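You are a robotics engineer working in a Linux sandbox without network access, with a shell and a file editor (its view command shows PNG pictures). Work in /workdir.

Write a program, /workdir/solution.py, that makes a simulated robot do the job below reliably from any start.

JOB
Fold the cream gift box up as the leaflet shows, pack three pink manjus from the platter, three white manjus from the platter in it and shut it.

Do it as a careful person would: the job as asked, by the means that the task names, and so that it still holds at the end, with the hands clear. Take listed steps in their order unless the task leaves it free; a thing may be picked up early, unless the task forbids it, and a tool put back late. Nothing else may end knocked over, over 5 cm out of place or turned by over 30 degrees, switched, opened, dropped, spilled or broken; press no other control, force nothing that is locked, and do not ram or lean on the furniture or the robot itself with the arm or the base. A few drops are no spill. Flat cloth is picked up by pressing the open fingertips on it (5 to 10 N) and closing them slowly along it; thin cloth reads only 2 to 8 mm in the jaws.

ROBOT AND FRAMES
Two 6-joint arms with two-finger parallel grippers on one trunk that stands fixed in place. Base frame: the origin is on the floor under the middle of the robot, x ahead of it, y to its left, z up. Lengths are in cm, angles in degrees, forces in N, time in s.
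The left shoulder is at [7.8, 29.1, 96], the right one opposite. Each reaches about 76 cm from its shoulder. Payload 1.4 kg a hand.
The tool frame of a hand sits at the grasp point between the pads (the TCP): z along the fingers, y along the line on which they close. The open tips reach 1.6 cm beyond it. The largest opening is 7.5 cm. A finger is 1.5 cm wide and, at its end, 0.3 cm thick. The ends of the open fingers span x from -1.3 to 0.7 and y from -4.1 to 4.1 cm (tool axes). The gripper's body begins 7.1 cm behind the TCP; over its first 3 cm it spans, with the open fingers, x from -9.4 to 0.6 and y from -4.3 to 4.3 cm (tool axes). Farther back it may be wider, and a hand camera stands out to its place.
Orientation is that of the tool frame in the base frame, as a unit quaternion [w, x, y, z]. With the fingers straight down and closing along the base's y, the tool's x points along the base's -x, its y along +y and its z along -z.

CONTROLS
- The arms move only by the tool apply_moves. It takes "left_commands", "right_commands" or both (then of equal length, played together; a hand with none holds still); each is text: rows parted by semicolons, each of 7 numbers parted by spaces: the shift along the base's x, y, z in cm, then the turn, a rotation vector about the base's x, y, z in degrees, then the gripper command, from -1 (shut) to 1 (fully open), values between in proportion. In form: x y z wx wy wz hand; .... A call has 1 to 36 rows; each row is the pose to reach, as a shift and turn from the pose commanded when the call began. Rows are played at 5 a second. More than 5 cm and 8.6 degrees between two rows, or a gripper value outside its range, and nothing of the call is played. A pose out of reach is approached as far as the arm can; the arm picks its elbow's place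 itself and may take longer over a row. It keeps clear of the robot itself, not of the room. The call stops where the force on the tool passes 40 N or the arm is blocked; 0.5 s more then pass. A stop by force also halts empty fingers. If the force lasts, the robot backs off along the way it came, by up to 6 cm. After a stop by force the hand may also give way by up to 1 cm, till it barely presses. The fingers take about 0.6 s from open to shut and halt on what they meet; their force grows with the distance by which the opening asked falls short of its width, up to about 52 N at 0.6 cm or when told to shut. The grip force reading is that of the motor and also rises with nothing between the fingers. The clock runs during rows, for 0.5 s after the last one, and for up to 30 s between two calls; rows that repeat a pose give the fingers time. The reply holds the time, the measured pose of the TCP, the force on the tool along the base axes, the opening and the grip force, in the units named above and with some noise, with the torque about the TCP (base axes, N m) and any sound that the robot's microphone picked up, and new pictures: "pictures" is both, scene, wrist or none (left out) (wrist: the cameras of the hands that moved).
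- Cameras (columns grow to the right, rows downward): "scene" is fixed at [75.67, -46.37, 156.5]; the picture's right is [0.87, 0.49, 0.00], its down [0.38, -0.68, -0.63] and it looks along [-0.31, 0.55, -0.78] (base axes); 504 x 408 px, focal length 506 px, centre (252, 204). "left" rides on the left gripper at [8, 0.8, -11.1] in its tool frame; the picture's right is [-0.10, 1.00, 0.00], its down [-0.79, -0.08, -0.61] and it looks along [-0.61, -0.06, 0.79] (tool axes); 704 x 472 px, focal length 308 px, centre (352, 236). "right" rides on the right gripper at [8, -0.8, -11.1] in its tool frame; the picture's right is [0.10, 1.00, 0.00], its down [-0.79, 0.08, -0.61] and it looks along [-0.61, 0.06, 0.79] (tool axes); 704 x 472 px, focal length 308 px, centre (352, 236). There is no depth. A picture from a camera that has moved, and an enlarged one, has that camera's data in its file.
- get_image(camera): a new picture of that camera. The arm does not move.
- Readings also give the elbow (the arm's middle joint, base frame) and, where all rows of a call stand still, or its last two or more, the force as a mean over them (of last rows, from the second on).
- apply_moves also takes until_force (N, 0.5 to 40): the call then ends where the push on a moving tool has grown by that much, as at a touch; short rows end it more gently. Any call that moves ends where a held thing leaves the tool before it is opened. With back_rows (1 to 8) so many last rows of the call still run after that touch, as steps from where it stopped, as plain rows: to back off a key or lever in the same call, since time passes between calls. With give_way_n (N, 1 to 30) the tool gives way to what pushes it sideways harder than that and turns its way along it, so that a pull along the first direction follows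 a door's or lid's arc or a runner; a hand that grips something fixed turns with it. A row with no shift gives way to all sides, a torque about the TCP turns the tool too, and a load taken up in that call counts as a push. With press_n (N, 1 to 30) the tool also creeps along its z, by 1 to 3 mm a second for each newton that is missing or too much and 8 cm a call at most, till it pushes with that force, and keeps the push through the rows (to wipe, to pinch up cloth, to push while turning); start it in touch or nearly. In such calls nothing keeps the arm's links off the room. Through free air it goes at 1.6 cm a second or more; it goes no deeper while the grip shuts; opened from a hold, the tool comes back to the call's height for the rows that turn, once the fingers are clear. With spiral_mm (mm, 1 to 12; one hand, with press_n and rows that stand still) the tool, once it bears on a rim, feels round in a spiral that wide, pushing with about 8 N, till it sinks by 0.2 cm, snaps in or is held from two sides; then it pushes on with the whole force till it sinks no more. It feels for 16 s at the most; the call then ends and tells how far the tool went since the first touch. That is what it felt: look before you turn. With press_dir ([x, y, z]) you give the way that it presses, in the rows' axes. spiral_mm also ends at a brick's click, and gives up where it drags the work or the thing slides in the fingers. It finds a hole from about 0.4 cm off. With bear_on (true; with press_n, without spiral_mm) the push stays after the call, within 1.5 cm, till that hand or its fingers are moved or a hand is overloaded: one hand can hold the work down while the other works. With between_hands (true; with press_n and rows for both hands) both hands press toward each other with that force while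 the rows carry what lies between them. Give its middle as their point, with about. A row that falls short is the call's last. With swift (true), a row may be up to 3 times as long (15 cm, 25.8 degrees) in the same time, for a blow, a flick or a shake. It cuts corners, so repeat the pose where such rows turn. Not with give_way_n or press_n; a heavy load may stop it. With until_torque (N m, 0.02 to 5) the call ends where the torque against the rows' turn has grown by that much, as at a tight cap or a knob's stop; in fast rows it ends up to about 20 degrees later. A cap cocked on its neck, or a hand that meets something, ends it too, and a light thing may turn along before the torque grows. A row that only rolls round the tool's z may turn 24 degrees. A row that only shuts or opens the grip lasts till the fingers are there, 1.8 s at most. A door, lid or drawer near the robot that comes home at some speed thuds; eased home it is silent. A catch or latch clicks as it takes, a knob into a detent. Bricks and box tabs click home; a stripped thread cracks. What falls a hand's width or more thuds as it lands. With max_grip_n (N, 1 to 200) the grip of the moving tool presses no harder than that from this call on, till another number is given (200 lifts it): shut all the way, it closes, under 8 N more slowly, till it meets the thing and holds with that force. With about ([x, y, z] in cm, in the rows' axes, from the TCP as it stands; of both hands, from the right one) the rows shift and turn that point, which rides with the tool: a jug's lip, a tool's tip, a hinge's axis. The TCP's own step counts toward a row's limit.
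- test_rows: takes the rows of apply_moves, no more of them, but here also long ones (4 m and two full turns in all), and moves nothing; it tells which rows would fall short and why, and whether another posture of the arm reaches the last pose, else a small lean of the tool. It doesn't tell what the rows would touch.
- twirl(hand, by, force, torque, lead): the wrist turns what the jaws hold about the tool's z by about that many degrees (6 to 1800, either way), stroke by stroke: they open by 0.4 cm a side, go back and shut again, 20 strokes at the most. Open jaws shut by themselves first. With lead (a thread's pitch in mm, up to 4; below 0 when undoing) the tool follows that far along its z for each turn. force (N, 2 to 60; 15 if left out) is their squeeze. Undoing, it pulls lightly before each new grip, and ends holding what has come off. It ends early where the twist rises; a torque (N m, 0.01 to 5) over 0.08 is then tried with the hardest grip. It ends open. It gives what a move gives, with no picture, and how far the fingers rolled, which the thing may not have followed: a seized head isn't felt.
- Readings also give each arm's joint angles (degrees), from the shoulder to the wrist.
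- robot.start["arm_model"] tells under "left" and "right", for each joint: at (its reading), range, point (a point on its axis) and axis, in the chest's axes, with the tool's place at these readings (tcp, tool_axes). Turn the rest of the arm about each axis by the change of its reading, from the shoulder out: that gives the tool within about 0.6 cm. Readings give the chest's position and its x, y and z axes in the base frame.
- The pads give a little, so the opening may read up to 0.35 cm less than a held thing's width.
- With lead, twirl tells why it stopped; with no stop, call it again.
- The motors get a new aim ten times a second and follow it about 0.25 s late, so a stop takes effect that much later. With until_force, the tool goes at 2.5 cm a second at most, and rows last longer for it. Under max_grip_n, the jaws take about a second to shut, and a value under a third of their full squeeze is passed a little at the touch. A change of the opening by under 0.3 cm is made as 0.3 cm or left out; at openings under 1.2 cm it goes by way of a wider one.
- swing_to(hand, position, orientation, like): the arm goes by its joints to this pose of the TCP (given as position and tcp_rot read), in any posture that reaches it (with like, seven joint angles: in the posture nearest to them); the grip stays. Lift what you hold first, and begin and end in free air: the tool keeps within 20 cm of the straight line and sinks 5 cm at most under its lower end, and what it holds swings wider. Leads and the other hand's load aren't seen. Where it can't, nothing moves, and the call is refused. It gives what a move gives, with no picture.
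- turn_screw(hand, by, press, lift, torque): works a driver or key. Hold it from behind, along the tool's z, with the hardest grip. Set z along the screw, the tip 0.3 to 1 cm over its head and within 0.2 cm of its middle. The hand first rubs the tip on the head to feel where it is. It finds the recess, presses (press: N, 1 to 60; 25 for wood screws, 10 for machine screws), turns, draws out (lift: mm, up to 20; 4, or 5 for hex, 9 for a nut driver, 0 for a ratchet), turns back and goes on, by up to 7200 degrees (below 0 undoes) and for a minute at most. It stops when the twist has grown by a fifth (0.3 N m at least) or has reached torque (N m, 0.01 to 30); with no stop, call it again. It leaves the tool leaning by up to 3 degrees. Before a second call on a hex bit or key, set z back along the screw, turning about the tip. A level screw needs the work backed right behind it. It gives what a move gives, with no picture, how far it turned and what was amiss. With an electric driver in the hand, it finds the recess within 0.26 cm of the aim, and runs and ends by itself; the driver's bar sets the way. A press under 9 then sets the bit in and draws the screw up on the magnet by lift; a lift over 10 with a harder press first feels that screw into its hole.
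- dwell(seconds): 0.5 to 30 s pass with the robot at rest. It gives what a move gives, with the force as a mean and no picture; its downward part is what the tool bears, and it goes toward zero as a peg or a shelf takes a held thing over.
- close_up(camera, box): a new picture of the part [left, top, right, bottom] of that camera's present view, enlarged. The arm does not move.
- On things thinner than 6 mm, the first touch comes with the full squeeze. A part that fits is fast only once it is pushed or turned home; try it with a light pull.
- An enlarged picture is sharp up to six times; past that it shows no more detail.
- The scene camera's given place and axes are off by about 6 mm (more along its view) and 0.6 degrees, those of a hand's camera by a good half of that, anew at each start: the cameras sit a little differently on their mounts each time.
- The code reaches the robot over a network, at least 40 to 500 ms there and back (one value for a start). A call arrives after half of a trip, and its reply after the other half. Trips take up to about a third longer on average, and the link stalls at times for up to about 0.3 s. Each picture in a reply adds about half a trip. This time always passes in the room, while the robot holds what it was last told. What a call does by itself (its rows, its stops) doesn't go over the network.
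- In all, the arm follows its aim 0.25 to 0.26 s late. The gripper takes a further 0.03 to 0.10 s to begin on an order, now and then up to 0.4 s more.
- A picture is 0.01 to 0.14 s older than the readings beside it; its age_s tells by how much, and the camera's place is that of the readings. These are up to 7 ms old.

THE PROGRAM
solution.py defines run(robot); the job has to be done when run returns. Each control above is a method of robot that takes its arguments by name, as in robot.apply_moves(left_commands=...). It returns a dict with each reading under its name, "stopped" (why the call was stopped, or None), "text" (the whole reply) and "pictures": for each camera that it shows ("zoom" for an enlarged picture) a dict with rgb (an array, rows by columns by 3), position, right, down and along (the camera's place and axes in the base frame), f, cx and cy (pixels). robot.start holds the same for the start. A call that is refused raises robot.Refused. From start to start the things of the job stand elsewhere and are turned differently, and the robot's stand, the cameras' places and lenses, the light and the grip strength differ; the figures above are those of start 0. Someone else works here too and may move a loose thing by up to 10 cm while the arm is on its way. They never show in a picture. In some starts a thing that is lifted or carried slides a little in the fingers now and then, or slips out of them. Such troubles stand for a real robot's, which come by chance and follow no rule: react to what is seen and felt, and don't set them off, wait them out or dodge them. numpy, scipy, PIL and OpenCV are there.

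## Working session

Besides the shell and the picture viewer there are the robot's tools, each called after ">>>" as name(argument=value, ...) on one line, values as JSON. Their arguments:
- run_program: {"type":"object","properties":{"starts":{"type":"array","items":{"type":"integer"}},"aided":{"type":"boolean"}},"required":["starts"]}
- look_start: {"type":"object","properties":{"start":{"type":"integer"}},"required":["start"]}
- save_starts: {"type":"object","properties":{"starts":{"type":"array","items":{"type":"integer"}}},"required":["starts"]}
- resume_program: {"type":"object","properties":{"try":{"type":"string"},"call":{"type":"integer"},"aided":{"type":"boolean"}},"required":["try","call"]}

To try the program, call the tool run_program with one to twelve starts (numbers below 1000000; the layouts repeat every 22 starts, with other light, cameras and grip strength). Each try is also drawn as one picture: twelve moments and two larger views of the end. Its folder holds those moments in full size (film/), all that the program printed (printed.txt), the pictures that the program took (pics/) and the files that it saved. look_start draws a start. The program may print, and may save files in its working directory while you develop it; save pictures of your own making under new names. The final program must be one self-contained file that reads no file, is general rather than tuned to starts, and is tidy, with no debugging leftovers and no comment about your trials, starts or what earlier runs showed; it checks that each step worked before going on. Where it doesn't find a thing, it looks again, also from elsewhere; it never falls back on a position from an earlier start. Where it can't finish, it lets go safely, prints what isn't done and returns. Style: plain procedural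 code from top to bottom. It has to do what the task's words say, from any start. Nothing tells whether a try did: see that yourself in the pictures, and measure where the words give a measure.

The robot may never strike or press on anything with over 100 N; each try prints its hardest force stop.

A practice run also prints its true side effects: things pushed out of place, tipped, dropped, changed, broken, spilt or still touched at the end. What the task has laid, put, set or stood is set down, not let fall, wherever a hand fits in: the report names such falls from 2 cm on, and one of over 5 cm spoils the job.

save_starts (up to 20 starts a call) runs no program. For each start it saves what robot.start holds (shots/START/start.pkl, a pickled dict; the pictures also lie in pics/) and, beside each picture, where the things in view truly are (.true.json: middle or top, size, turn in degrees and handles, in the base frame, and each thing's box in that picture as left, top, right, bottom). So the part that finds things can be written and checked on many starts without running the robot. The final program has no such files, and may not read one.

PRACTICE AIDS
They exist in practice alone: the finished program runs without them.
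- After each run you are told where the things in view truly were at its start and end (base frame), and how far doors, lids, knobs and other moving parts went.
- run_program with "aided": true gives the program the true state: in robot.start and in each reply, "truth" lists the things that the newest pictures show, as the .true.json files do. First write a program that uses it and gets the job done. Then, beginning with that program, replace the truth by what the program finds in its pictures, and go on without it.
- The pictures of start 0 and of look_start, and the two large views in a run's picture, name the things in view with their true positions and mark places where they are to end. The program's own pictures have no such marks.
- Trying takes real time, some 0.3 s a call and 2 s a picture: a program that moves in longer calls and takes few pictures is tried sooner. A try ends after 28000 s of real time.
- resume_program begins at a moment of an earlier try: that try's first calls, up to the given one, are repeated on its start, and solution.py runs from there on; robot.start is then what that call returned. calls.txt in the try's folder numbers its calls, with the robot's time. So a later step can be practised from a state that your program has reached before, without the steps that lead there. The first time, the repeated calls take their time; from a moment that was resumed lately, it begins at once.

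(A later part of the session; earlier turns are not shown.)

>>> run_program(starts=[2], aided=true)

```text
start 2: the program ran to its end; ended at 3 s after 6 calls; force stops 0; side effects: none; picture: runs/003_start2/film.png
truly, at the start (base frame, cm): cream gift box middle [43.3, 12.2, 72.1], turned -40.0 degrees; pink manju middle [55.7, -13.6, 74.2], turned -45.0 degrees; cream gift box inside top [43.4, 12.4, 72.3], turned -40.0 degrees; pink manju middle [61.2, -8.1, 74.2], turned -45.0 degrees; pink manju middle [66.7, -2.6, 74.2], turned -45.0 degrees; white manju middle [72.3, -8.3, 74.2], turned -45.0 degrees; white manju middle [61.3, -19.3, 74.2], turned -45.0 degrees; white manju middle [66.8, -13.8, 74.2], turned -45.0 degrees; cream gift box left front ear middle [27.0, 12.5, 72.1], turned to -0.0 degrees (shut 90.0, open 0.0); cream gift box wall top middle [34.9, 2.2, 72.1], turned to -0.0 degrees (shut 90.0, open 0.0); cream gift box inner wall middle [33.1, 0.0, 72.1], turned to -0.0 degrees (shut 90.0, open 0.0); cream gift box front wall middle [36.8, 4.4, 72.1], turned to -0.0 degrees (shut 90.0, open 0.0); cream gift box left side middle [33.6, 20.4, 72.1], turned to 0.0 degrees (shut 90.0, open 0.0); cream gift box right front ear middle [46.5, -3.8, 72.1], turned to -0.0 degrees (shut 90.0, open 0.0); cream gift box left back ear middle [40.1, 28.2, 72.1], turned to 0.0 degrees (shut 90.0, open 0.0); cream gift box back wall middle [49.9, 20.1, 72.1], turned to -0.0 degrees (shut 90.0, open 0.0)
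truly, at the end (base frame, cm): cream gift box middle [43.3, 12.2, 72.1], turned -40.0 degrees; pink manju middle [55.7, -13.6, 74.2], turned -45.0 degrees; cream gift box inside top [43.4, 12.4, 72.3], turned -40.0 degrees; pink manju middle [61.2, -8.1, 74.2], turned -45.0 degrees; pink manju middle [66.7, -2.6, 74.2], turned -45.0 degrees; white manju middle [72.3, -8.3, 74.2], turned -45.0 degrees; white manju middle [61.3, -19.3, 74.2], turned -45.0 degrees; white manju middle [66.8, -13.8, 74.2], turned -45.0 degrees; cream gift box left front ear middle [27.0, 12.5, 72.1], turned to -0.0 degrees (shut 90.0, open 0.0); cream gift box wall top middle [34.9, 2.2, 72.1], turned to -0.0 degrees (shut 90.0, open 0.0); cream gift box inner wall middle [33.1, 0.0, 72.1], turned to -0.0 degrees (shut 90.0, open 0.0); cream gift box front wall middle [36.8, 4.4, 72.1], turned to -0.0 degrees (shut 90.0, open 0.0); cream gift box left side middle [33.6, 20.4, 72.1], turned to 0.0 degrees (shut 90.0, open 0.0); cream gift box right front ear middle [46.5, -3.8, 72.1], turned to -0.0 degrees (shut 90.0, open 0.0); cream gift box left back ear middle [40.1, 28.2, 72.1], turned to 0.0 degrees (shut 90.0, open 0.0); cream gift box back wall middle [49.9, 20.1, 72.1], turned to -0.0 degrees (shut 90.0, open 0.0)
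truly, parts that move: cream gift box left front ear turns from 90 (shut) to 0 (open) degrees: -0 at the start, -0 to -0 on the way, -0 at the end; cream gift box wall top turns from 90 (shut) to 0 (open) degrees: -0 at the start, -0 to -0 on the way, -0 at the end; cream gift box inner wall turns from 90 (shut) to 0 (open) degrees: -0 at the start, -0 to -0 on the way, -0 at the end; cream gift box front wall turns from 90 (shut) to 0 (open) degrees: -0 at the start, -0 to -0 on the way, -0 at the end; cream gift box left side turns from 90 (shut) to 0 (open) degrees: 0 at the start, 0 to 0 on the way, 0 at the end; cream gift box right front ear turns from 90 (shut) to 0 (open) degrees: -0 at the start, -0 to -0 on the way, -0 at the end; cream gift box left back ear turns from 90 (shut) to 0 (open) degrees: 0 at the start, 0 to 0 on the way, 0 at the end; cream gift box back wall turns from 90 (shut) to 0 (open) degrees: -0 at the start, -0 to -0 on the way, -0 at the end
1.87 times; it has an f, cx and cy of its own
['Refused', '__class__', '__copy__', '__deepcopy__', '__delattr__', '__dict__', '__dir__', '__doc__', '__eq__', '__firstlineno__', '__format__', '__ge__', '__getattr__', '__getattribute__', '__getstate__', '__gt__', '__hash__', '__init__', '__init_subclass__', '__le__', '__lt__', '__module__', '__ne__', '__new__', '__reduce__', '__reduce_ex__', '__repr__', '__setattr__', '__sizeof__', '__static_attributes__', '__str__', '__subclasshook__', '__weakref__', '_answer', '_n', 'start']
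```

```bash
cd /workdir; ls -R runs/003_start2 | head -40; cat runs/003_start2/calls.txt; python3 -c "
from PIL import Image
import glob
fs=sorted(glob.glob('runs/003_start2/pics/*zoom*.png'))
print(fs,[Image.open(f).size for f in fs])
W=Image.new('RGB',(1512,830))
for j,f in enumerate(fs): W.paste(Image.open(f),((j%3)*504,(j//3)*415))
W.save('view/a.png')
"
```

```text
runs/003_start2:
calls.txt
film
film.png
pics
printed.txt
solution.py

runs/003_start2/film:
00_0s.png
01_0s.png
02_0s.png
03_0s.png
04_0s.png
05_0s.png
06_3s.png
07_3s.png
08_3s.png
09_3s.png
10_3s.png
11_3s.png

runs/003_start2/pics:
000_left.json
000_left.png
000_right.json
000_right.png
000_scene.json
000_scene.png
001_zoom.json
001_zoom.png
002_zoom.json
002_zoom.png
003_zoom.json
003_zoom.png
004_zoom.json
004_zoom.png
005_zoom.json
005_zoom.png
006_zoom.json
1 0.2 s close_up
2 0.6 s close_up
3 1.0 s close_up
4 1.4 s close_up
5 1.8 s close_up
6 2.2 s close_up
['runs/003_start2/pics/001_zoom.png', 'runs/003_start2/pics/002_zoom.png', 'runs/003_start2/pics/003_zoom.png', 'runs/003_start2/pics/004_zoom.png', 'runs/003_start2/pics/005_zoom.png', 'runs/003_start2/pics/006_zoom.png'] [(504, 408), (504, 408), (504, 408), (504, 408), (504, 408), (504, 408)]
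```

View /workdir/view/a.png

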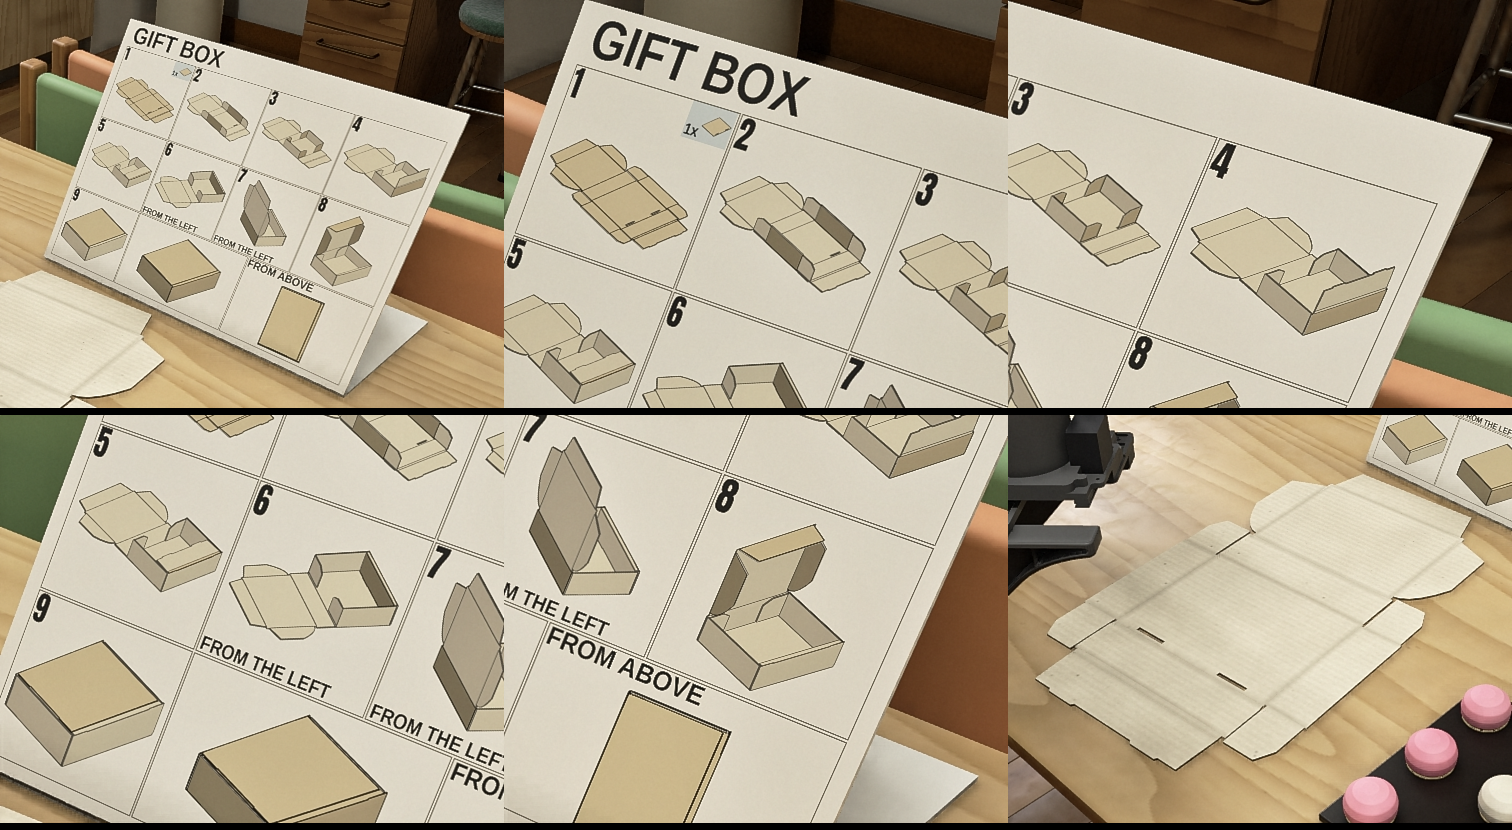

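```bash
cd /workdir; cat > solution.py <<'E'
def run(robot):
    for (x,y) in [(318,52),(354,62),(392,76),(440,90),(307,85),(344,99),(383,113),(424,132),(294,124),(338,143),(398,171)]:
        robot.close_up(camera='scene',box=[x-30,y-24,x+30,y+24])
E
```

```text
(no output)
```

>>> run_program(starts=[2])

```text
start 2: the program ran to its end; ended at 5 s after 11 calls; force stops 0; side effects: none; picture: runs/004_start2/film.png
truly, at the start (base frame, cm): cream gift box middle [43.3, 12.2, 72.1], turned -40.0 degrees; pink manju middle [55.7, -13.6, 74.2], turned -45.0 degrees; cream gift box inside top [43.4, 12.4, 72.3], turned -40.0 degrees; pink manju middle [61.2, -8.1, 74.2], turned -45.0 degrees; pink manju middle [66.7, -2.6, 74.2], turned -45.0 degrees; white manju middle [72.3, -8.3, 74.2], turned -45.0 degrees; white manju middle [61.3, -19.3, 74.2], turned -45.0 degrees; white manju middle [66.8, -13.8, 74.2], turned -45.0 degrees; cream gift box left front ear middle [27.0, 12.5, 72.1], turned to -0.0 degrees (shut 90.0, open 0.0); cream gift box wall top middle [34.9, 2.2, 72.1], turned to -0.0 degrees (shut 90.0, open 0.0); cream gift box inner wall middle [33.1, 0.0, 72.1], turned to -0.0 degrees (shut 90.0, open 0.0); cream gift box front wall middle [36.8, 4.4, 72.1], turned to -0.0 degrees (shut 90.0, open 0.0); cream gift box left side middle [33.6, 20.4, 72.1], turned to 0.0 degrees (shut 90.0, open 0.0); cream gift box right front ear middle [46.5, -3.8, 72.1], turned to -0.0 degrees (shut 90.0, open 0.0); cream gift box left back ear middle [40.1, 28.2, 72.1], turned to 0.0 degrees (shut 90.0, open 0.0); cream gift box back wall middle [49.9, 20.1, 72.1], turned to -0.0 degrees (shut 90.0, open 0.0)
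truly, at the end (base frame, cm): cream gift box middle [43.3, 12.2, 72.1], turned -40.0 degrees; pink manju middle [55.7, -13.6, 74.2], turned -45.0 degrees; cream gift box inside top [43.4, 12.4, 72.3], turned -40.0 degrees; pink manju middle [61.2, -8.1, 74.2], turned -45.0 degrees; pink manju middle [66.7, -2.6, 74.2], turned -45.0 degrees; white manju middle [72.3, -8.3, 74.2], turned -45.0 degrees; white manju middle [61.3, -19.3, 74.2], turned -45.0 degrees; white manju middle [66.8, -13.8, 74.2], turned -45.0 degrees; cream gift box left front ear middle [27.0, 12.5, 72.1], turned to -0.0 degrees (shut 90.0, open 0.0); cream gift box wall top middle [34.9, 2.2, 72.1], turned to -0.0 degrees (shut 90.0, open 0.0); cream gift box inner wall middle [33.1, 0.0, 72.1], turned to -0.0 degrees (shut 90.0, open 0.0); cream gift box front wall middle [36.8, 4.4, 72.1], turned to -0.0 degrees (shut 90.0, open 0.0); cream gift box left side middle [33.6, 20.4, 72.1], turned to 0.0 degrees (shut 90.0, open 0.0); cream gift box right front ear middle [46.5, -3.8, 72.1], turned to -0.0 degrees (shut 90.0, open 0.0); cream gift box left back ear middle [40.1, 28.2, 72.1], turned to 0.0 degrees (shut 90.0, open 0.0); cream gift box back wall middle [49.9, 20.1, 72.1], turned to -0.0 degrees (shut 90.0, open 0.0)
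truly, parts that move: cream gift box left front ear turns from 90 (shut) to 0 (open) degrees: -0 at the start, -0 to -0 on the way, -0 at the end; cream gift box wall top turns from 90 (shut) to 0 (open) degrees: -0 at the start, -0 to -0 on the way, -0 at the end; cream gift box inner wall turns from 90 (shut) to 0 (open) degrees: -0 at the start, -0 to -0 on the way, -0 at the end; cream gift box front wall turns from 90 (shut) to 0 (open) degrees: -0 at the start, -0 to -0 on the way, -0 at the end; cream gift box left side turns from 90 (shut) to 0 (open) degrees: 0 at the start, 0 to 0 on the way, 0 at the end; cream gift box right front ear turns from 90 (shut) to 0 (open) degrees: -0 at the start, -0 to -0 on the way, -0 at the end; cream gift box left back ear turns from 90 (shut) to 0 (open) degrees: 0 at the start, 0 to 0 on the way, 0 at the end; cream gift box back wall turns from 90 (shut) to 0 (open) degrees: -0 at the start, -0 to -0 on the way, -0 at the end
```

```bash
cd /workdir; python3 -c "
from PIL import Image
import glob
d=sorted(glob.glob('runs/*'))[-1]
fs=sorted(glob.glob(d+'/pics/*zoom*.png'))
W=Image.new('RGB',(2016,1230))
for j,f in enumerate(fs): W.paste(Image.open(f),((j%4)*504,(j//4)*410))
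W.save('view/a.png')
"
```

```text
(no output)
```

View /workdir/view/a.png

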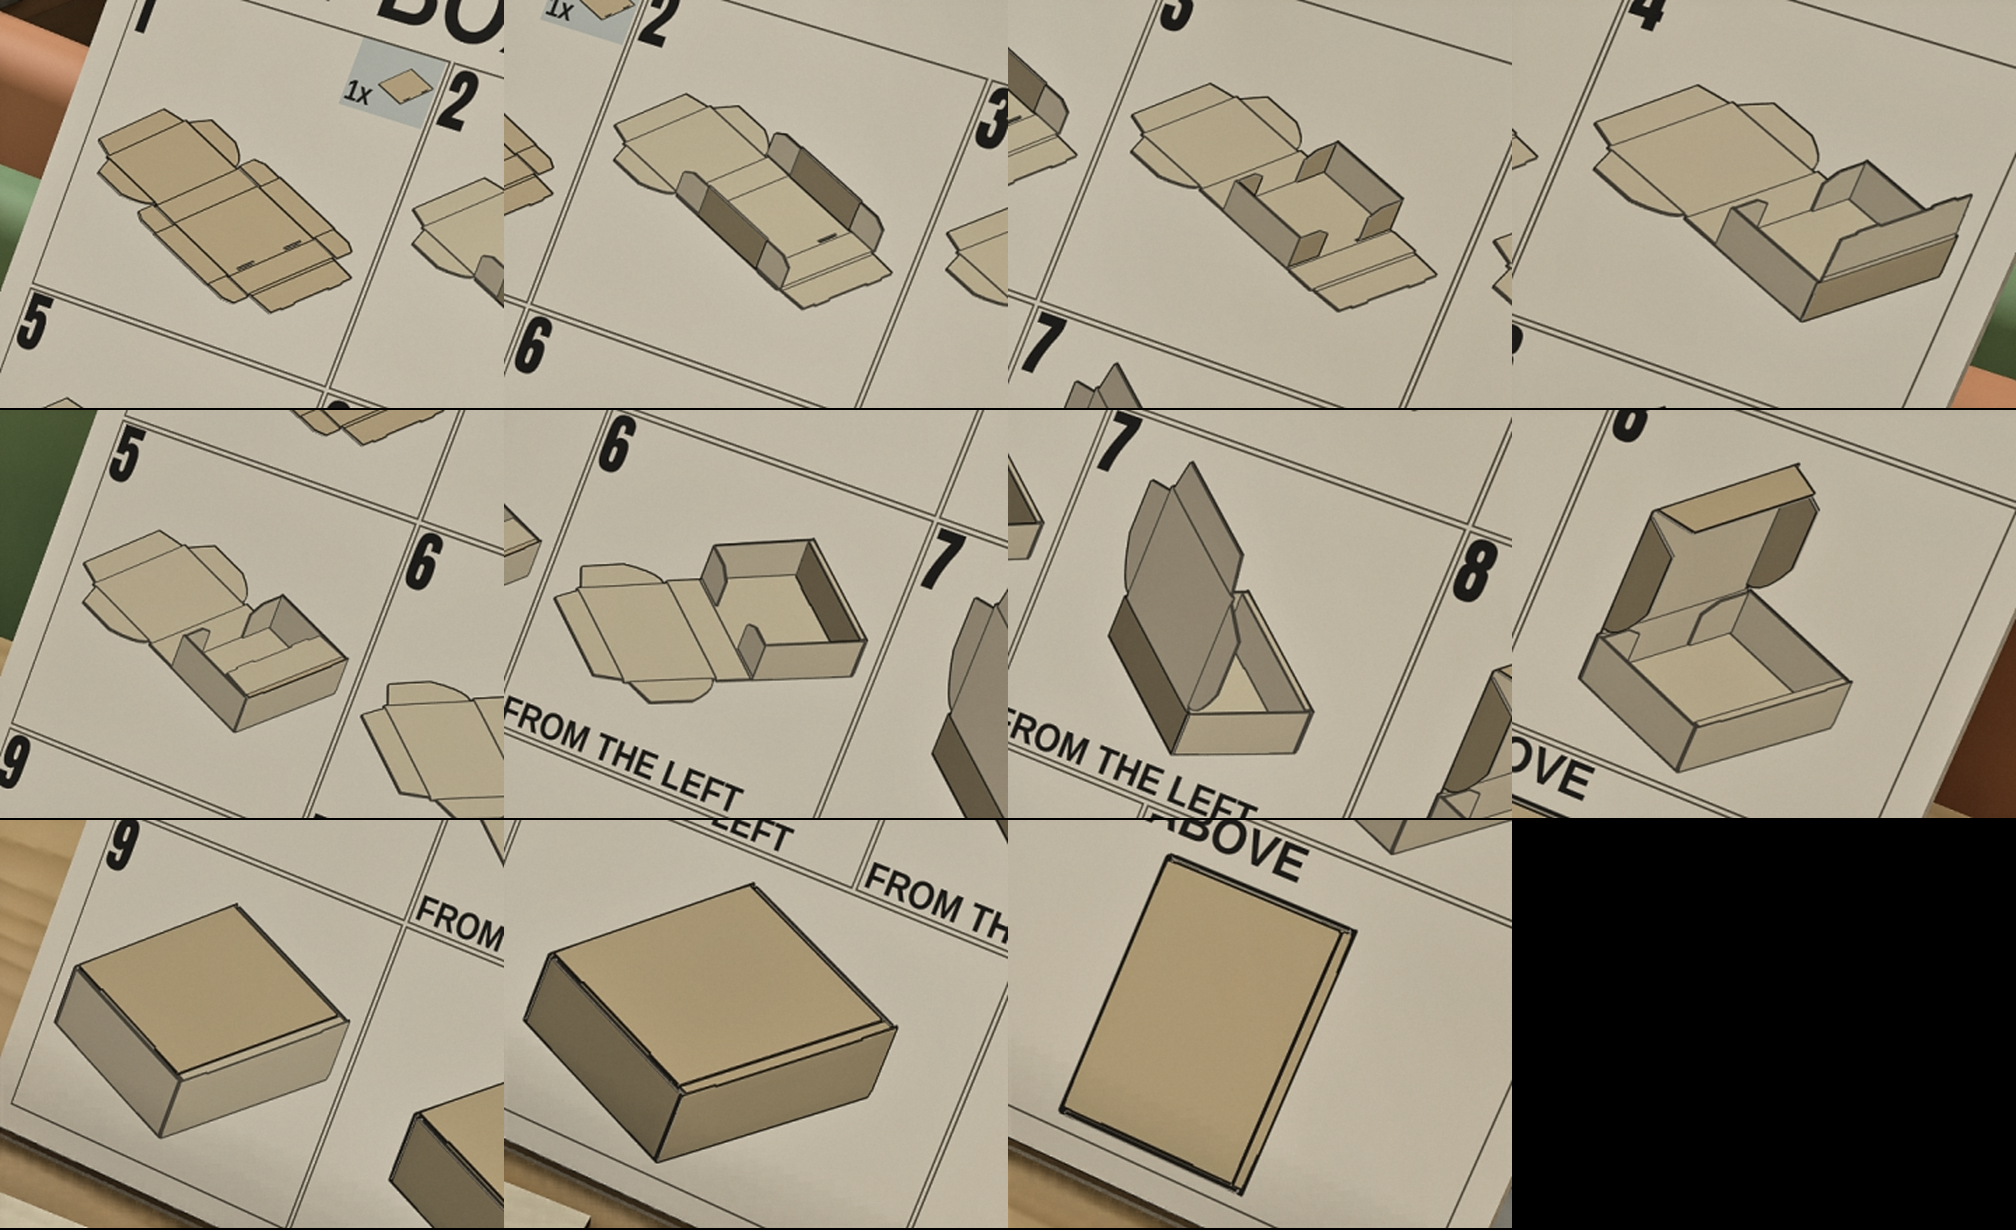

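```bash
cd /workdir; pip list 2>/dev/null | head -40; which gcc g++ cc; mkdir -p dev; cat > dev/lib0.py <<'E'
import numpy as np, json, pickle
from scipy.spatial.transform import Rotation as Rot
np.set_printoptions(precision=2, suppress=True, linewidth=160)
HANDS=('left','right')
S={}
def quat2R(q): return Rot.from_quat([q[1],q[2],q[3],q[0]]).as_matrix()
def R2quat(R):
    q=Rot.from_matrix(R).as_quat(); return [float(q[3]),float(q[0]),float(q[1]),float(q[2])]
def rv(v): return Rot.from_rotvec(np.radians(v)).as_matrix()
def rotvec(R): return np.degrees(Rot.from_matrix(R).as_rotvec())
def unit(v): v=np.array(v,float); return v/np.linalg.norm(v)
def frame(z,x=None,y=None):
    z=unit(z)
    if x is not None:
        x=np.array(x,float); x=unit(x-z*(x@z)); return np.c_[x,np.cross(z,x),z]
    y=np.array(y,float); y=unit(y-z*(y@z)); return np.c_[np.cross(y,z),y,z]
def meas(h): return np.array(S['r'][h+'_position'],float), quat2R(S['r'][h+'_tcp_rot'])
def init(robot,state=None):
    S['robot']=robot; S['r']=robot.start; S['n']=0
    S['cmd']={h:[*meas(h),S['r'][h+'_finger_gap']/3.75-1] for h in HANDS}
    S['T']={}
    note(robot.start)
def note(r):
    if 'left_position' in r: S['r']=r
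    t=r.get('truth')
    if t:
        for x in (t['things'] if isinstance(t,dict) else t):
            S['T'][x['name'].replace('cream gift box','').strip() or 'box']=dict(x,n=S['n'])
def call(name,**k):
    r=getattr(S['robot'],name)(**k); S['n']+=1; note(r); return r
def interp(a,b,f):
    return [a[0]+(b[0]-a[0])*f, rv(rotvec(b[1]@a[1].T)*f)@a[1], b[2]]
def play(paths,step=4.0,turn=8.0,hold=0,pictures='none',**k):
    """paths: hand -> list of (pos,R,grip) in the base frame, equal lengths"""
    rows={h:[] for h in paths}; cur={h:S['cmd'][h] for h in paths}
    for i in range(len(next(iter(paths.values())))):
        tg={h:[cur[h][j] if paths[h][i][j] is None else paths[h][i][j] for j in range(3)] for h in paths}
        for h in tg: tg[h][0]=np.array(tg[h][0],float)
        n=max(1,*[int(np.ceil(max(np.linalg.norm(tg[h][0]-cur[h][0])/step,np.linalg.norm(rotvec(tg[h][1]@cur[h][1].T))/turn)-1e-6)) for h in paths])
        for h in paths:
            rows[h]+=[interp(cur[h],tg[h],(j+1)/n) for j in range(n)]; cur[h]=tg[h]
    for h in paths: rows[h]+=[rows[h][-1]]*hold
    N=len(next(iter(rows.values())))
    for i in range(0,N,36):
        a={}
        for h in paths:
            c=S['cmd'][h]
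            a[h+'_commands']='; '.join(' '.join('%.3f'%v for v in [*(p-c[0]),*rotvec(R@c[1].T),np.clip(g,-1,1)]) for p,R,g in rows[h][i:i+36])
        r=call('apply_moves',**a,pictures=pictures if i+36>=N else 'none',**k)
        for h in paths: S['cmd'][h]=list(rows[h][i:i+36][-1])
        if r['stopped']:
            print('STOP',S['n'],r['stopped'])
            for h in paths: S['cmd'][h]=[*meas(h),S['cmd'][h][2]]
            break
    return r
def show(tag='',hands=HANDS):
    r=S['r']
    for h in hands:
        p,R=meas(h); c=S['cmd'][h]
        print(f"[{S['n']}] {tag} {h[0]} p",p,'d',p-c[0],'dR',rotvec(R@c[1].T).round(1),'F',r[h+'_contact_force'],'gap',r[h+'_finger_gap'],r[h+'_finger_force'])
def angles():
    return ' '.join(f"{''.join(w[0] for w in k.split())}={v['now']:.0f}{'' if v['n']==S['n'] else '?'}" for k,v in S['T'].items() if 'now' in v)
E
cat > dev/kin.py <<'E'
import numpy as np,pickle
from scipy.spatial.transform import Rotation as Rot
from scipy.optimize import least_squares
AM=pickle.load(open('/workdir/shots/0/start.pkl','rb'))['arm_model']
J=[0,1,3,4,5,6]
def rod(a,t):
    K=np.array([[0,-a[2],a[1]],[a[2],0,-a[0]],[-a[1],a[0],0]]); return np.eye(3)+np.sin(t)*K+(1-np.cos(t))*K@K
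def fk(h,q,pts=False):
    m=AM[h]; R=np.eye(3); t=np.zeros(3); P=[];A=[]
    for j,a in zip(J,q):
        ax=np.array(m['axis'][j]); ax=ax/np.linalg.norm(ax); p=np.array(m['point'][j]); Q=rod(ax,np.radians(a-m['at'][j]))
        P.append(R@p+t+[0,0,96]);A.append(R@ax); t=t+R@(p-Q@p); R=R@Q
    T=R@np.array(m['tcp'])+t+[0,0,96]; O=R@np.array(m['tool_axes']).T
    return (T,O,np.array(P),np.array(A)) if pts else (T,O)
def ik(h,p,R,q0=None,it=60):
    m=AM[h]; lo,hi=np.array([m['range'][j] for j in J]).T
    q=np.array([m['at'][j] for j in J]) if q0 is None else np.array(q0,float)
    for i in range(it):
        T,O,P,A=fk(h,q,True)
        e=np.r_[p-T,20*Rot.from_matrix(R@O.T).as_rotvec()]
        if np.abs(e).max()<0.01: break
        Jm=np.r_[np.cross(A,T-P).T,20*A.T]
        d=np.degrees(np.linalg.solve(Jm.T@Jm+2*np.eye(6),Jm.T@e)); d*=min(1,25/np.abs(d).max())
        q=np.clip(q+d,lo,hi)
    return q,np.abs(e).max(),np.minimum(q-lo,hi-q).min()
E
cat > dev/e1.py <<'E'
def run(robot):
    init(robot); print(robot.start['truth'] if isinstance(robot.start['truth'],dict) else len(robot.start['truth']))
    D=frame([0,0,-1],x=[-1,0,0])
    b=S['T']['box']; c=np.array(b['centre']); B=rv([0,0,b['yaw']])
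    # look at blank from above
    R=B@frame([0,-0.35,-1],x=[0,-1,0])
    play({'left':[(c+B@[0,10,24],R,-1)],'right':[([32,-22,100],D,1)]},hold=3,pictures='both'); show('a'); print(angles())
    R=D@rv([0,0,0])
    play({'left':[([36,12,95],rv([0,0,0])@D,-1)],'right':[([36,-6,97],frame([0,1,-0.1],x=[0,0,1]) ,1)]},hold=3,pictures='both'); show('b')
    print(S['r']['text'])
    play({'left':[([36,12,95],rv([0,0,90])@D,-1)]},hold=3); call('get_image',camera='right');show('c')
    call('close_up',camera='right',box=[252,60,452,260])
    play({'left':[([36,12,95],rv([0,0,90])@D,1)]},hold=3); call('get_image',camera='right')
    print({k:v for k,v in S['T'].items() if k not in ('box',)}.keys())
    pickle.dump(S['T'],open('T.pkl','wb'))
E
cat dev/lib0.py dev/e1.py > solution.py
```

```text
which: no gcc in (/usr/local/sbin:/usr/local/bin:/usr/sbin:/usr/bin:/sbin:/bin)
which: no g++ in (/usr/local/sbin:/usr/local/bin:/usr/sbin:/usr/bin:/sbin:/bin)
which: no cc in (/usr/local/sbin:/usr/local/bin:/usr/sbin:/usr/bin:/sbin:/bin)
```

>>> run_program(starts=[0], aided=true)

```text
start 0: the program ran to its end; ended at 13 s after 7 calls; force stops 0; side effects: none; picture: runs/005_start0/film.png
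truly, at the start (base frame, cm): cream gift box middle [40.8, 15.8, 72.1], turned -46.0 degrees; pink manju middle [63.1, 0.9, 74.2], turned -45.0 degrees; cream gift box inside top [40.9, 16.0, 72.3], turned -46.0 degrees; pink manju middle [57.6, -4.6, 74.2], turned -45.0 degrees; pink manju middle [52.1, -10.1, 74.2], turned -45.0 degrees; white manju middle [57.8, -15.8, 74.2], turned -45.0 degrees; white manju middle [63.3, -10.2, 74.2], turned -45.0 degrees; white manju middle [68.8, -4.7, 74.2], turned -45.0 degrees; cream gift box left front ear middle [24.6, 17.9, 72.1], turned to -0.0 degrees (shut 90.0, open 0.0); cream gift box front wall middle [33.4, 8.8, 72.1], turned to -0.0 degrees (shut 90.0, open 0.0); cream gift box wall top middle [31.3, 6.8, 72.1], turned to -0.0 degrees (shut 90.0, open 0.0); cream gift box left side middle [32.0, 25.0, 72.1], turned to 0.0 degrees (shut 90.0, open 0.0); cream gift box inner wall middle [29.3, 4.8, 72.1], turned to -0.0 degrees (shut 90.0, open 0.0); cream gift box right front ear middle [42.2, -0.4, 72.1], turned to -0.0 degrees (shut 90.0, open 0.0); cream gift box left back ear middle [39.3, 32.1, 72.1], turned to 0.0 degrees (shut 90.0, open 0.0); cream gift box back wall middle [48.2, 22.9, 72.1], turned to -0.0 degrees (shut 90.0, open 0.0)
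truly, at the end (base frame, cm): cream gift box middle [40.8, 15.8, 72.1], turned -46.0 degrees; pink manju middle [63.1, 0.9, 74.2], turned -45.0 degrees; cream gift box inside top [40.9, 16.0, 72.3], turned -46.0 degrees; pink manju middle [57.6, -4.6, 74.2], turned -45.0 degrees; pink manju middle [52.1, -10.1, 74.2], turned -45.0 degrees; white manju middle [57.8, -15.8, 74.2], turned -45.0 degrees; white manju middle [63.3, -10.2, 74.2], turned -45.0 degrees; white manju middle [68.8, -4.7, 74.2], turned -45.0 degrees; cream gift box right front ear middle [42.2, -0.4, 72.1], turned to -0.0 degrees (shut 90.0, open 0.0); cream gift box inner wall middle [29.3, 4.8, 72.1], turned to -0.0 degrees (shut 90.0, open 0.0); cream gift box wall top middle [31.3, 6.8, 72.1], turned to -0.0 degrees (shut 90.0, open 0.0); cream gift box front wall middle [33.4, 8.8, 72.1], turned to -0.0 degrees (shut 90.0, open 0.0); cream gift box left front ear middle [24.6, 17.9, 72.1], turned to -0.0 degrees (shut 90.0, open 0.0); cream gift box right side middle [49.6, 6.7, 72.1], turned to 0.0 degrees (shut 90.0, open 0.0); cream gift box left side middle [32.0, 25.0, 72.1], turned to 0.0 degrees (shut 90.0, open 0.0); platter middle [60.5, -7.4, 72.4], turned -45.0 degrees
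truly, parts that move: cream gift box left front ear turns from 90 (shut) to 0 (open) degrees: -0 at the start, -0 to -0 on the way, -0 at the end; cream gift box front wall turns from 90 (shut) to 0 (open) degrees: -0 at the start, -0 to -0 on the way, -0 at the end; cream gift box wall top turns from 90 (shut) to 0 (open) degrees: -0 at the start, -0 to -0 on the way, -0 at the end; cream gift box left side turns from 90 (shut) to 0 (open) degrees: 0 at the start, 0 to 0 on the way, 0 at the end; cream gift box inner wall turns from 90 (shut) to 0 (open) degrees: -0 at the start, -0 to -0 on the way, -0 at the end; cream gift box right front ear turns from 90 (shut) to 0 (open) degrees: -0 at the start, -0 to -0 on the way, -0 at the end; cream gift box left back ear turns from 90 (shut) to 0 (open) degrees: 0 at the start, 0 to 0 on the way, 0 at the end; cream gift box back wall turns from 90 (shut) to 0 (open) degrees: -0 at the start, -0 to -0 on the way, -0 at the end
16
[1] a l p [ 35.84  17.79 100.2 ] d [-12.15  -4.96   4.1 ] dR [  4.9 -14.4 -29.7] F [-1.3, 0.9, -1.4] gap 0.0 38.0
[1] a r p [ 31.09 -17.51  99.25] d [-0.91  4.49 -0.75] dR [0.2 0.2 0.1] F [2.2, 0.7, 0.8] gap 7.5 0.1
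lfe=-0 fw=-0 wt=-0 ls=0 iw=-0 rfe=-0? lbe=0 bw=-0 rs=0
[2] b l p [24.55  7.68 98.95] d [-11.45  -4.32   3.95] dR [  3.8 -10.8 -26.2] F [2.0, -1.9, 0.5] gap 0.0 38.5
[2] b r p [34.75 -3.65 96.65] d [-1.25  2.35 -0.35] dR [-8.3 -7.5  7.9] F [0.4, -0.1, -0.6] gap 7.5 0.0
clock: 5.4
left_position: [24.55, 7.68, 98.95]
left_tcp_rot: [0.093, 0.226, 0.969, 0.033]
left_contact_force: [2.0, -1.9, 0.5]
left_wrist_torque: [0.01, 0.02, 0.02]
left_finger_gap: 0.0
left_finger_force: 38.5
left_joint angles: [52.1, 7.1, 0.0, 94.0, 72.9, 99.7, 25.4]
left_elbow: [9.2, 25.81, 122.2]
right_position: [34.75, -3.65, 96.65]
right_tcp_rot: [-0.431, 0.488, 0.622, 0.435]
right_contact_force: [0.4, -0.1, -0.6]
right_wrist_torque: [-0.03, -0.01, -0.04]
right_finger_gap: 7.5
right_finger_force: 0.0
right_joint angles: [16.6, 19.9, 0.0, 129.6, -3.1, 17.5, 117.7]
right_elbow: [16.51, -26.91, 120.82]
right hand out of reach, approached as far as the arm can: row 14 (row 14: joint 6 at its end (1 is at the shoulder); short by 1.0 cm and 6.0 degrees)
left joints allow a turn about the tool's z of: [150.0, -90.0]
right joints allow a turn about the tool's z of: [0.0, -240.0]
chest position: [-0.0, 0.0, 96.01]
chest axes: [[1.0, 0.0, 0.0], [0.0, 1.0, 0.0], [0.0, 0.0, 1.0]]
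[4] c l p [24.71  7.61 99.05] d [-11.29  -4.39   4.05] dR [ 11.4   2.7 -30.7] F [0.2, -0.8, -0.7] gap 0.0 39.0
[4] c r p [34.73 -3.64 96.66] d [-1.27  2.36 -0.34] dR [-8.3 -7.5  8.1] F [1.8, -0.3, -0.4] gap 7.5 0.2
dict_keys(['pink manju', 'inside', 'white manju', 'left front ear', 'front wall', 'wall top', 'left side', 'inner wall', 'right front ear', 'left back ear', 'back wall', 'right side', 'platter'])
```

View /workdir/runs/005_start0/film.png

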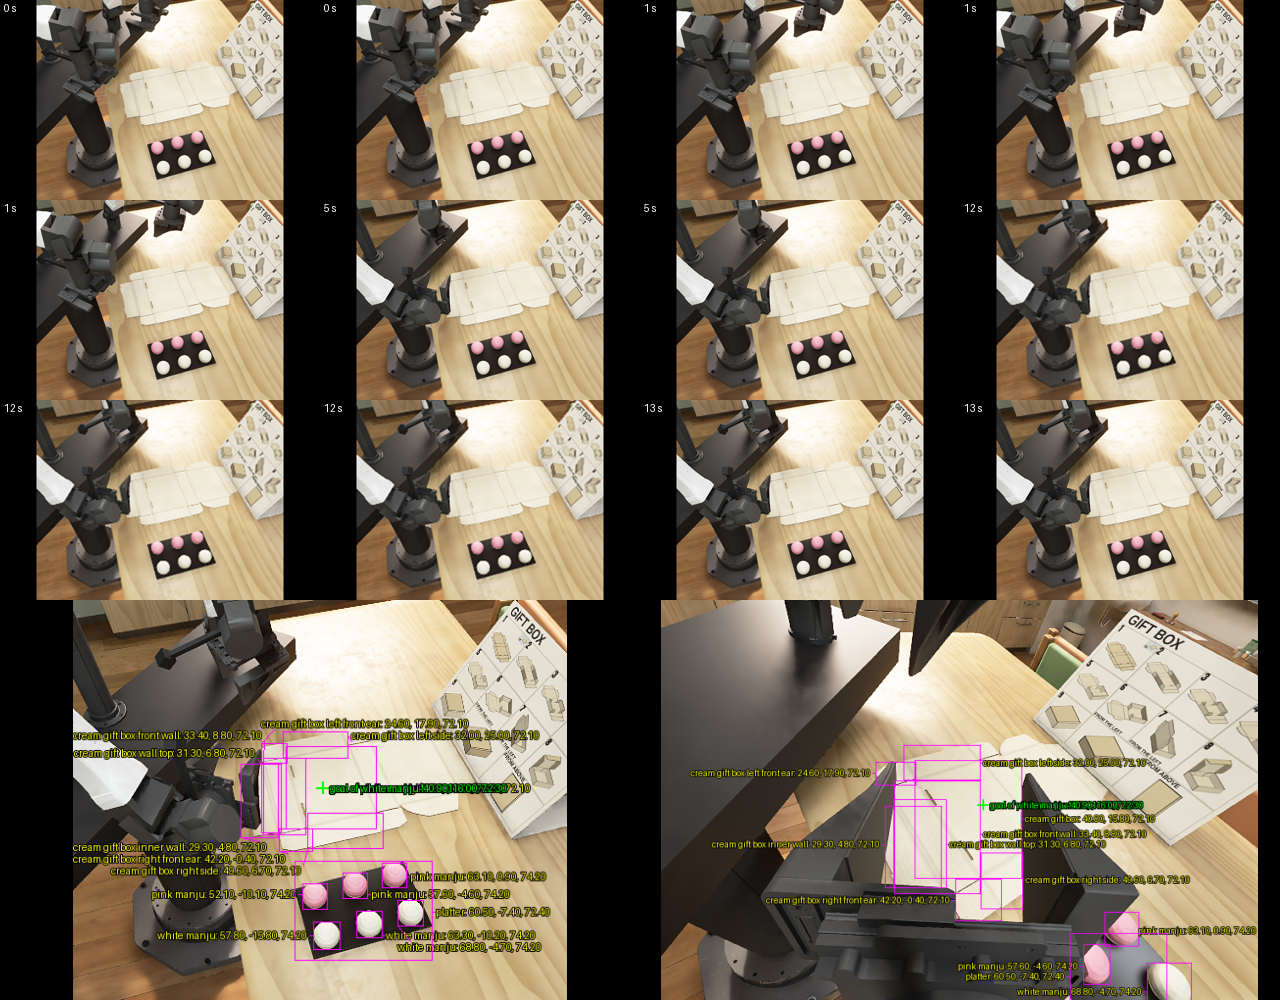

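```bash
cd /workdir; cat runs/005_start0/calls.txt; ls runs/005_start0/ runs/005_start0/pics; python3 -m pip list 2>/dev/null; python3 -c "
import importlib.metadata as m
print([ (d.name,d.version) for d in m.distributions()])"
```

```text
1 1.3 s apply_moves
2 5.4 s apply_moves
3 9.0 s apply_moves
4 9.3 s get_image
5 9.8 s close_up
6 12.0 s apply_moves
7 12.2 s get_image
runs/005_start0/:
T.pkl
calls.txt
film
film.png
pics
printed.txt
solution.py

runs/005_start0/pics:
000_left.json
000_left.png
000_right.json
000_right.png
000_scene.json
000_scene.png
001_left.json
001_left.png
001_right.json
001_right.png
001_scene.json
001_scene.png
002_left.json
002_left.png
002_right.json
002_right.png
002_scene.json
002_scene.png
004_right.json
004_right.png
005_zoom.json
005_zoom.png
008_right.json
008_right.png
[('opencv-python-headless', '4.12.0.88'), ('PyOpenGL', '3.1.10'), ('scipy', '1.16.1'), ('pillow', '12.3.0'), ('fsspec', '2024.12.0'), ('numpy', '2.3.5'), ('absl-py', '2.2.2'), ('glfw', '2.10.0'), ('mujoco', '3.10.0'), ('etils', '1.12.0'), ('typing_extensions', '4.15.0'), ('importlib_resources', '6.4.4'), ('zipp', '3.21.0')]
```

```bash
cd /workdir; python3 - <<'E'
s=open('dev/lib0.py').read()
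s=s.replace("S['n']+=1; note(r); return r","""S['n']+=1; note(r)
    for l in r['text'].split('\\n'):
        if not l.startswith(('clock','left_','right_','chest','left joints allow','right joints allow')) and name not in ('close_up','get_image'): print('   #',S['n'],l[:300])
    return r""")
open('dev/lib0.py','w').write(s)
E
cat > dev/e1.py <<'E'
def run(robot):
    init(robot)
    D=frame([0,0,-1],x=[-1,0,0])
    b=S['T']['box']; c=np.array(b['centre']); B=rv([0,0,b['yaw']])
    R=B@frame([0,-0.35,-1],x=[0,-1,0])
    play({'left':[(c+B@[0,10,24],R,-1)],'right':[([32,-22,100],D,1)]},hold=3); show('a'); print(S['r'].keys())
    for h in HANDS: S['cmd'][h][:2]=meas(h)
    play({'left':[(c+B@[0,10,24],R,-1)],'right':[([32,-22,100],D,1)]},hold=3,pictures='wrist'); show('a')
E
cat dev/lib0.py dev/e1.py > solution.py
```

```text
(no output)
```

>>> run_program(starts=[0], aided=true)

```text
start 0: the program ran to its end; ended at 3 s after 2 calls; force stops 0; side effects: none; picture: runs/006_start0/film.png
truly, at the start (base frame, cm): cream gift box middle [40.8, 15.8, 72.1], turned -46.0 degrees; pink manju middle [63.1, 0.9, 74.2], turned -45.0 degrees; cream gift box inside top [40.9, 16.0, 72.3], turned -46.0 degrees; pink manju middle [57.6, -4.6, 74.2], turned -45.0 degrees; pink manju middle [52.1, -10.1, 74.2], turned -45.0 degrees; white manju middle [57.8, -15.8, 74.2], turned -45.0 degrees; white manju middle [63.3, -10.2, 74.2], turned -45.0 degrees; white manju middle [68.8, -4.7, 74.2], turned -45.0 degrees; cream gift box left front ear middle [24.6, 17.9, 72.1], turned to -0.0 degrees (shut 90.0, open 0.0); cream gift box front wall middle [33.4, 8.8, 72.1], turned to -0.0 degrees (shut 90.0, open 0.0); cream gift box wall top middle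 [31.3, 6.8, 72.1], turned to -0.0 degrees (shut 90.0, open 0.0); cream gift box left side middle [32.0, 25.0, 72.1], turned to 0.0 degrees (shut 90.0, open 0.0); cream gift box inner wall middle [29.3, 4.8, 72.1], turned to -0.0 degrees (shut 90.0, open 0.0); cream gift box right front ear middle [42.2, -0.4, 72.1], turned to -0.0 degrees (shut 90.0, open 0.0); cream gift box left back ear middle [39.3, 32.1, 72.1], turned to 0.0 degrees (shut 90.0, open 0.0); cream gift box back wall middle [48.2, 22.9, 72.1], turned to -0.0 degrees (shut 90.0, open 0.0)
truly, at the end (base frame, cm): cream gift box middle [40.8, 15.8, 72.1], turned -46.0 degrees; pink manju middle [63.1, 0.9, 74.2], turned -45.0 degrees; cream gift box inside top [40.9, 16.0, 72.3], turned -46.0 degrees; pink manju middle [57.6, -4.6, 74.2], turned -45.0 degrees; pink manju middle [52.1, -10.1, 74.2], turned -45.0 degrees; white manju middle [57.8, -15.8, 74.2], turned -45.0 degrees; white manju middle [63.3, -10.2, 74.2], turned -45.0 degrees; white manju middle [68.8, -4.7, 74.2], turned -45.0 degrees; cream gift box left side middle [32.0, 25.0, 72.1], turned to 0.0 degrees (shut 90.0, open 0.0); cream gift box front wall middle [33.4, 8.8, 72.1], turned to -0.0 degrees (shut 90.0, open 0.0); cream gift box back wall middle [48.2, 22.9, 72.1], turned to -0.0 degrees (shut 90.0, open 0.0); cream gift box left front ear middle [24.6, 17.9, 72.1], turned to -0.0 degrees (shut 90.0, open 0.0); cream gift box wall top middle [31.3, 6.8, 72.1], turned to -0.0 degrees (shut 90.0, open 0.0); cream gift box left back ear middle [39.3, 32.1, 72.1], turned to 0.0 degrees (shut 90.0, open 0.0); cream gift box inner wall middle [29.3, 4.8, 72.1], turned to -0.0 degrees (shut 90.0, open 0.0); cream gift box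 right side middle [49.6, 6.7, 72.1], turned to 0.0 degrees (shut 90.0, open 0.0)
truly, parts that move: cream gift box left front ear turns from 90 (shut) to 0 (open) degrees: -0 at the start, -0 to -0 on the way, -0 at the end; cream gift box front wall turns from 90 (shut) to 0 (open) degrees: -0 at the start, -0 to -0 on the way, -0 at the end; cream gift box wall top turns from 90 (shut) to 0 (open) degrees: -0 at the start, -0 to -0 on the way, -0 at the end; cream gift box left side turns from 90 (shut) to 0 (open) degrees: 0 at the start, 0 to 0 on the way, 0 at the end; cream gift box inner wall turns from 90 (shut) to 0 (open) degrees: -0 at the start, -0 to -0 on the way, -0 at the end; cream gift box right front ear turns from 90 (shut) to 0 (open) degrees: -0 at the start, -0 to -0 on the way, -0 at the end; cream gift box left back ear turns from 90 (shut) to 0 (open) degrees: 0 at the start, 0 to 0 on the way, 0 at the end; cream gift box back wall turns from 90 (shut) to 0 (open) degrees: -0 at the start, -0 to -0 on the way, -0 at the end
   # 1 left hand out of reach, approached as far as the arm can: row 3 (row 3: joint 4 at its end (1 is at the shoulder); short by 2.0 cm and 5.0 degrees)
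[1] a l p [ 35.84  17.79 100.2 ] d [-12.15  -4.96   4.1 ] dR [  4.9 -14.4 -29.7] F [-1.3, 0.9, -1.4] gap 0.0 38.0
[1] a r p [ 31.09 -17.51  99.25] d [-0.91  4.49 -0.75] dR [0.2 0.2 0.1] F [2.2, 0.7, 0.8] gap 7.5 0.1
dict_keys(['stopped', 'text', 'clock', 'left_position', 'left_tcp_rot', 'left_contact_force', 'left_wrist_torque', 'left_finger_gap', 'left_finger_force', 'left_joint angles', 'left_elbow', 'left hand out of reach, approached as far as the arm can', 'right_position', 'right_tcp_rot', 'right_contact_force', 'right_wrist_torque', 'right_finger_gap', 'right_finger_force', 'right_joint angles', 'right_elbow', "left joints allow a turn about the tool's z of", "right joints allow a turn about the tool's z of", 'chest position', 'chest axes', 'truth', 'pictures'])
   # 2 left hand out of reach, approached as far as the arm can: row 1 (row 1: joint 4 at its end (1 is at the shoulder); short by 1.9 cm and 5.0 degrees)
[2] a l p [36.7  18.13 99.69] d [-11.29  -4.62   3.59] dR [  4.4 -13.8 -27.6] F [-1.4, 0.4, -1.1] gap 0.0 38.5
[2] a r p [ 31.26 -18.43  99.36] d [-0.74  3.57 -0.64] dR [0.2 0.2 0.1] F [0.9, 0.1, 0.3] gap 7.5 0.0
```

```bash
cd /workdir
cd dev; python3 - <<'E'
from kin import *
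from lib0 import *
s=pickle.load(open('../shots/2/start.pkl','rb')); c=s['pictures']['scene']; print({k:v for k,v in c.items() if k!='rgb'})
cam=c['position']
for p in [(46,-14,95),(50,-10,92),(48,-18,100),(55,-20,102)]:
    p=np.array(p,float); v=unit(p-cam); d=p-cam
    px=c['cx']+c['f']*(d@c['right'])/(d@c['along']); py=c['cy']+c['f']*(d@c['down'])/(d@c['along'])
    print(p,px,py)
    for name,z in (('down',c['down']),('right',c['right']),('dr',c['right']+c['down'])):
      z=unit(z-v*(z@v))
      for k,kw in (('x',dict(x=v)),('-x',dict(x=-v)),('y',dict(y=v)),('-y',dict(y=-v))):
        q,e,m=ik('right',p,frame(z,**kw))
        if e<0.1: print('   ',name,k,q.round(0),round(m))
for h in HANDS:
    T,O,P,A=fk(h,[0,0,90,0,90,0],True); print(T,O,P,A,sep='\n')
E
```

```text
{'position': array([ 51.72, -71.73, 139.42]), 'right': array([ 1.  , -0.03,  0.  ]), 'down': array([-0.02, -0.6 , -0.8 ]), 'along': array([ 0.02,  0.8 , -0.6 ]), 'f': 560.5, 'cx': 252.0, 'cy': 204.0, 'age_s': 0.046}
[ 46. -14.  95.] 194.95343454079978 210.14533058471318
    right x [ 26.  13. 154. -73. 113.  54.] 15
    right y [ 37.  15. 147. -68. 124. -35.] 20
    dr x [ 34.  11. 111.  28. 135.  91.] 27
    dr -x [ 43.  24. 105.  29. 140. -77.] 38
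    dr y [ 38.  23.  95.  35. 138.   6.] 40
[ 50. -10.  92.] 226.6639508231439 209.13913207199138
    right x [ 31.  30. 142. -80. 120.  53.] 8
    right y [ 39.  32. 133. -73. 129. -36.] 15
    dr x [ 36.  25. 100.  27. 139.  96.] 22
    dr -x [ 43.  40.  88.  32. 142. -73.] 36
    dr y [ 39.  38.  79.  38. 140.  11.] 38
[ 48. -18. 100.] 207.49824453122255 197.08562648554096
    right x [ 17.   1. 150. -59. 105.  54.] 25
    right y [ 29.   4. 145. -55. 117. -35.] 30
    dr x [ 26.   6. 106.  31. 131.  84.] 34
    dr -x [ 36.  17. 103.  31. 137. -84.] 34
    dr y [ 31.  18.  91.  38. 134.  -0.] 44
[ 55. -20. 102.] 267.5574769145661 192.28469161981138
    right x [ 13.  12. 136. -59. 106.  54.] 29
    right y [ 22.  14. 130. -55. 115. -36.] 33
    dr x [ 21.  17.  91.  31. 132.  82.] 36
    dr -x [ 29.  27.  87.  31. 137. -88.] 30
    dr y [ 25.  30.  72.  40. 135.  -3.] 43
[ 56.54  30.   123.99]
[[-0. -0.  1.]
 [ 0.  1. -0.]
 [-1.  0. -0.]]
[[  6.    30.    91.91]
 [  8.    30.    96.  ]
 [  8.    30.   122.4 ]
 [ 32.5   30.   128.4 ]
 [ 39.91  30.   132.35]
 [ 43.44  30.   128.39]]
[[ 0.  0. -1.]
 [ 0.  1.  0.]
 [ 0.  1.  0.]
 [ 0.  1. -0.]
 [ 0. -0.  1.]
 [-1.  0.  0.]]
[ 56.53 -29.99 124.  ]
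[[ 0. -0.  1.]
 [-0.  1.  0.]
 [-1. -0.  0.]]
[[  6.   -30.    91.91]
 [  8.   -30.    96.  ]
 [  8.   -29.99 122.4 ]
 [ 32.5  -30.   128.4 ]
 [ 39.9  -30.   132.35]
 [ 43.43 -29.99 128.4 ]]
[[ 0.  0.  1.]
 [-0.  1.  0.]
 [-0.  1.  0.]
 [-0.  1.  0.]
 [ 0.  0. -1.]
 [ 1.  0.  0.]]
```

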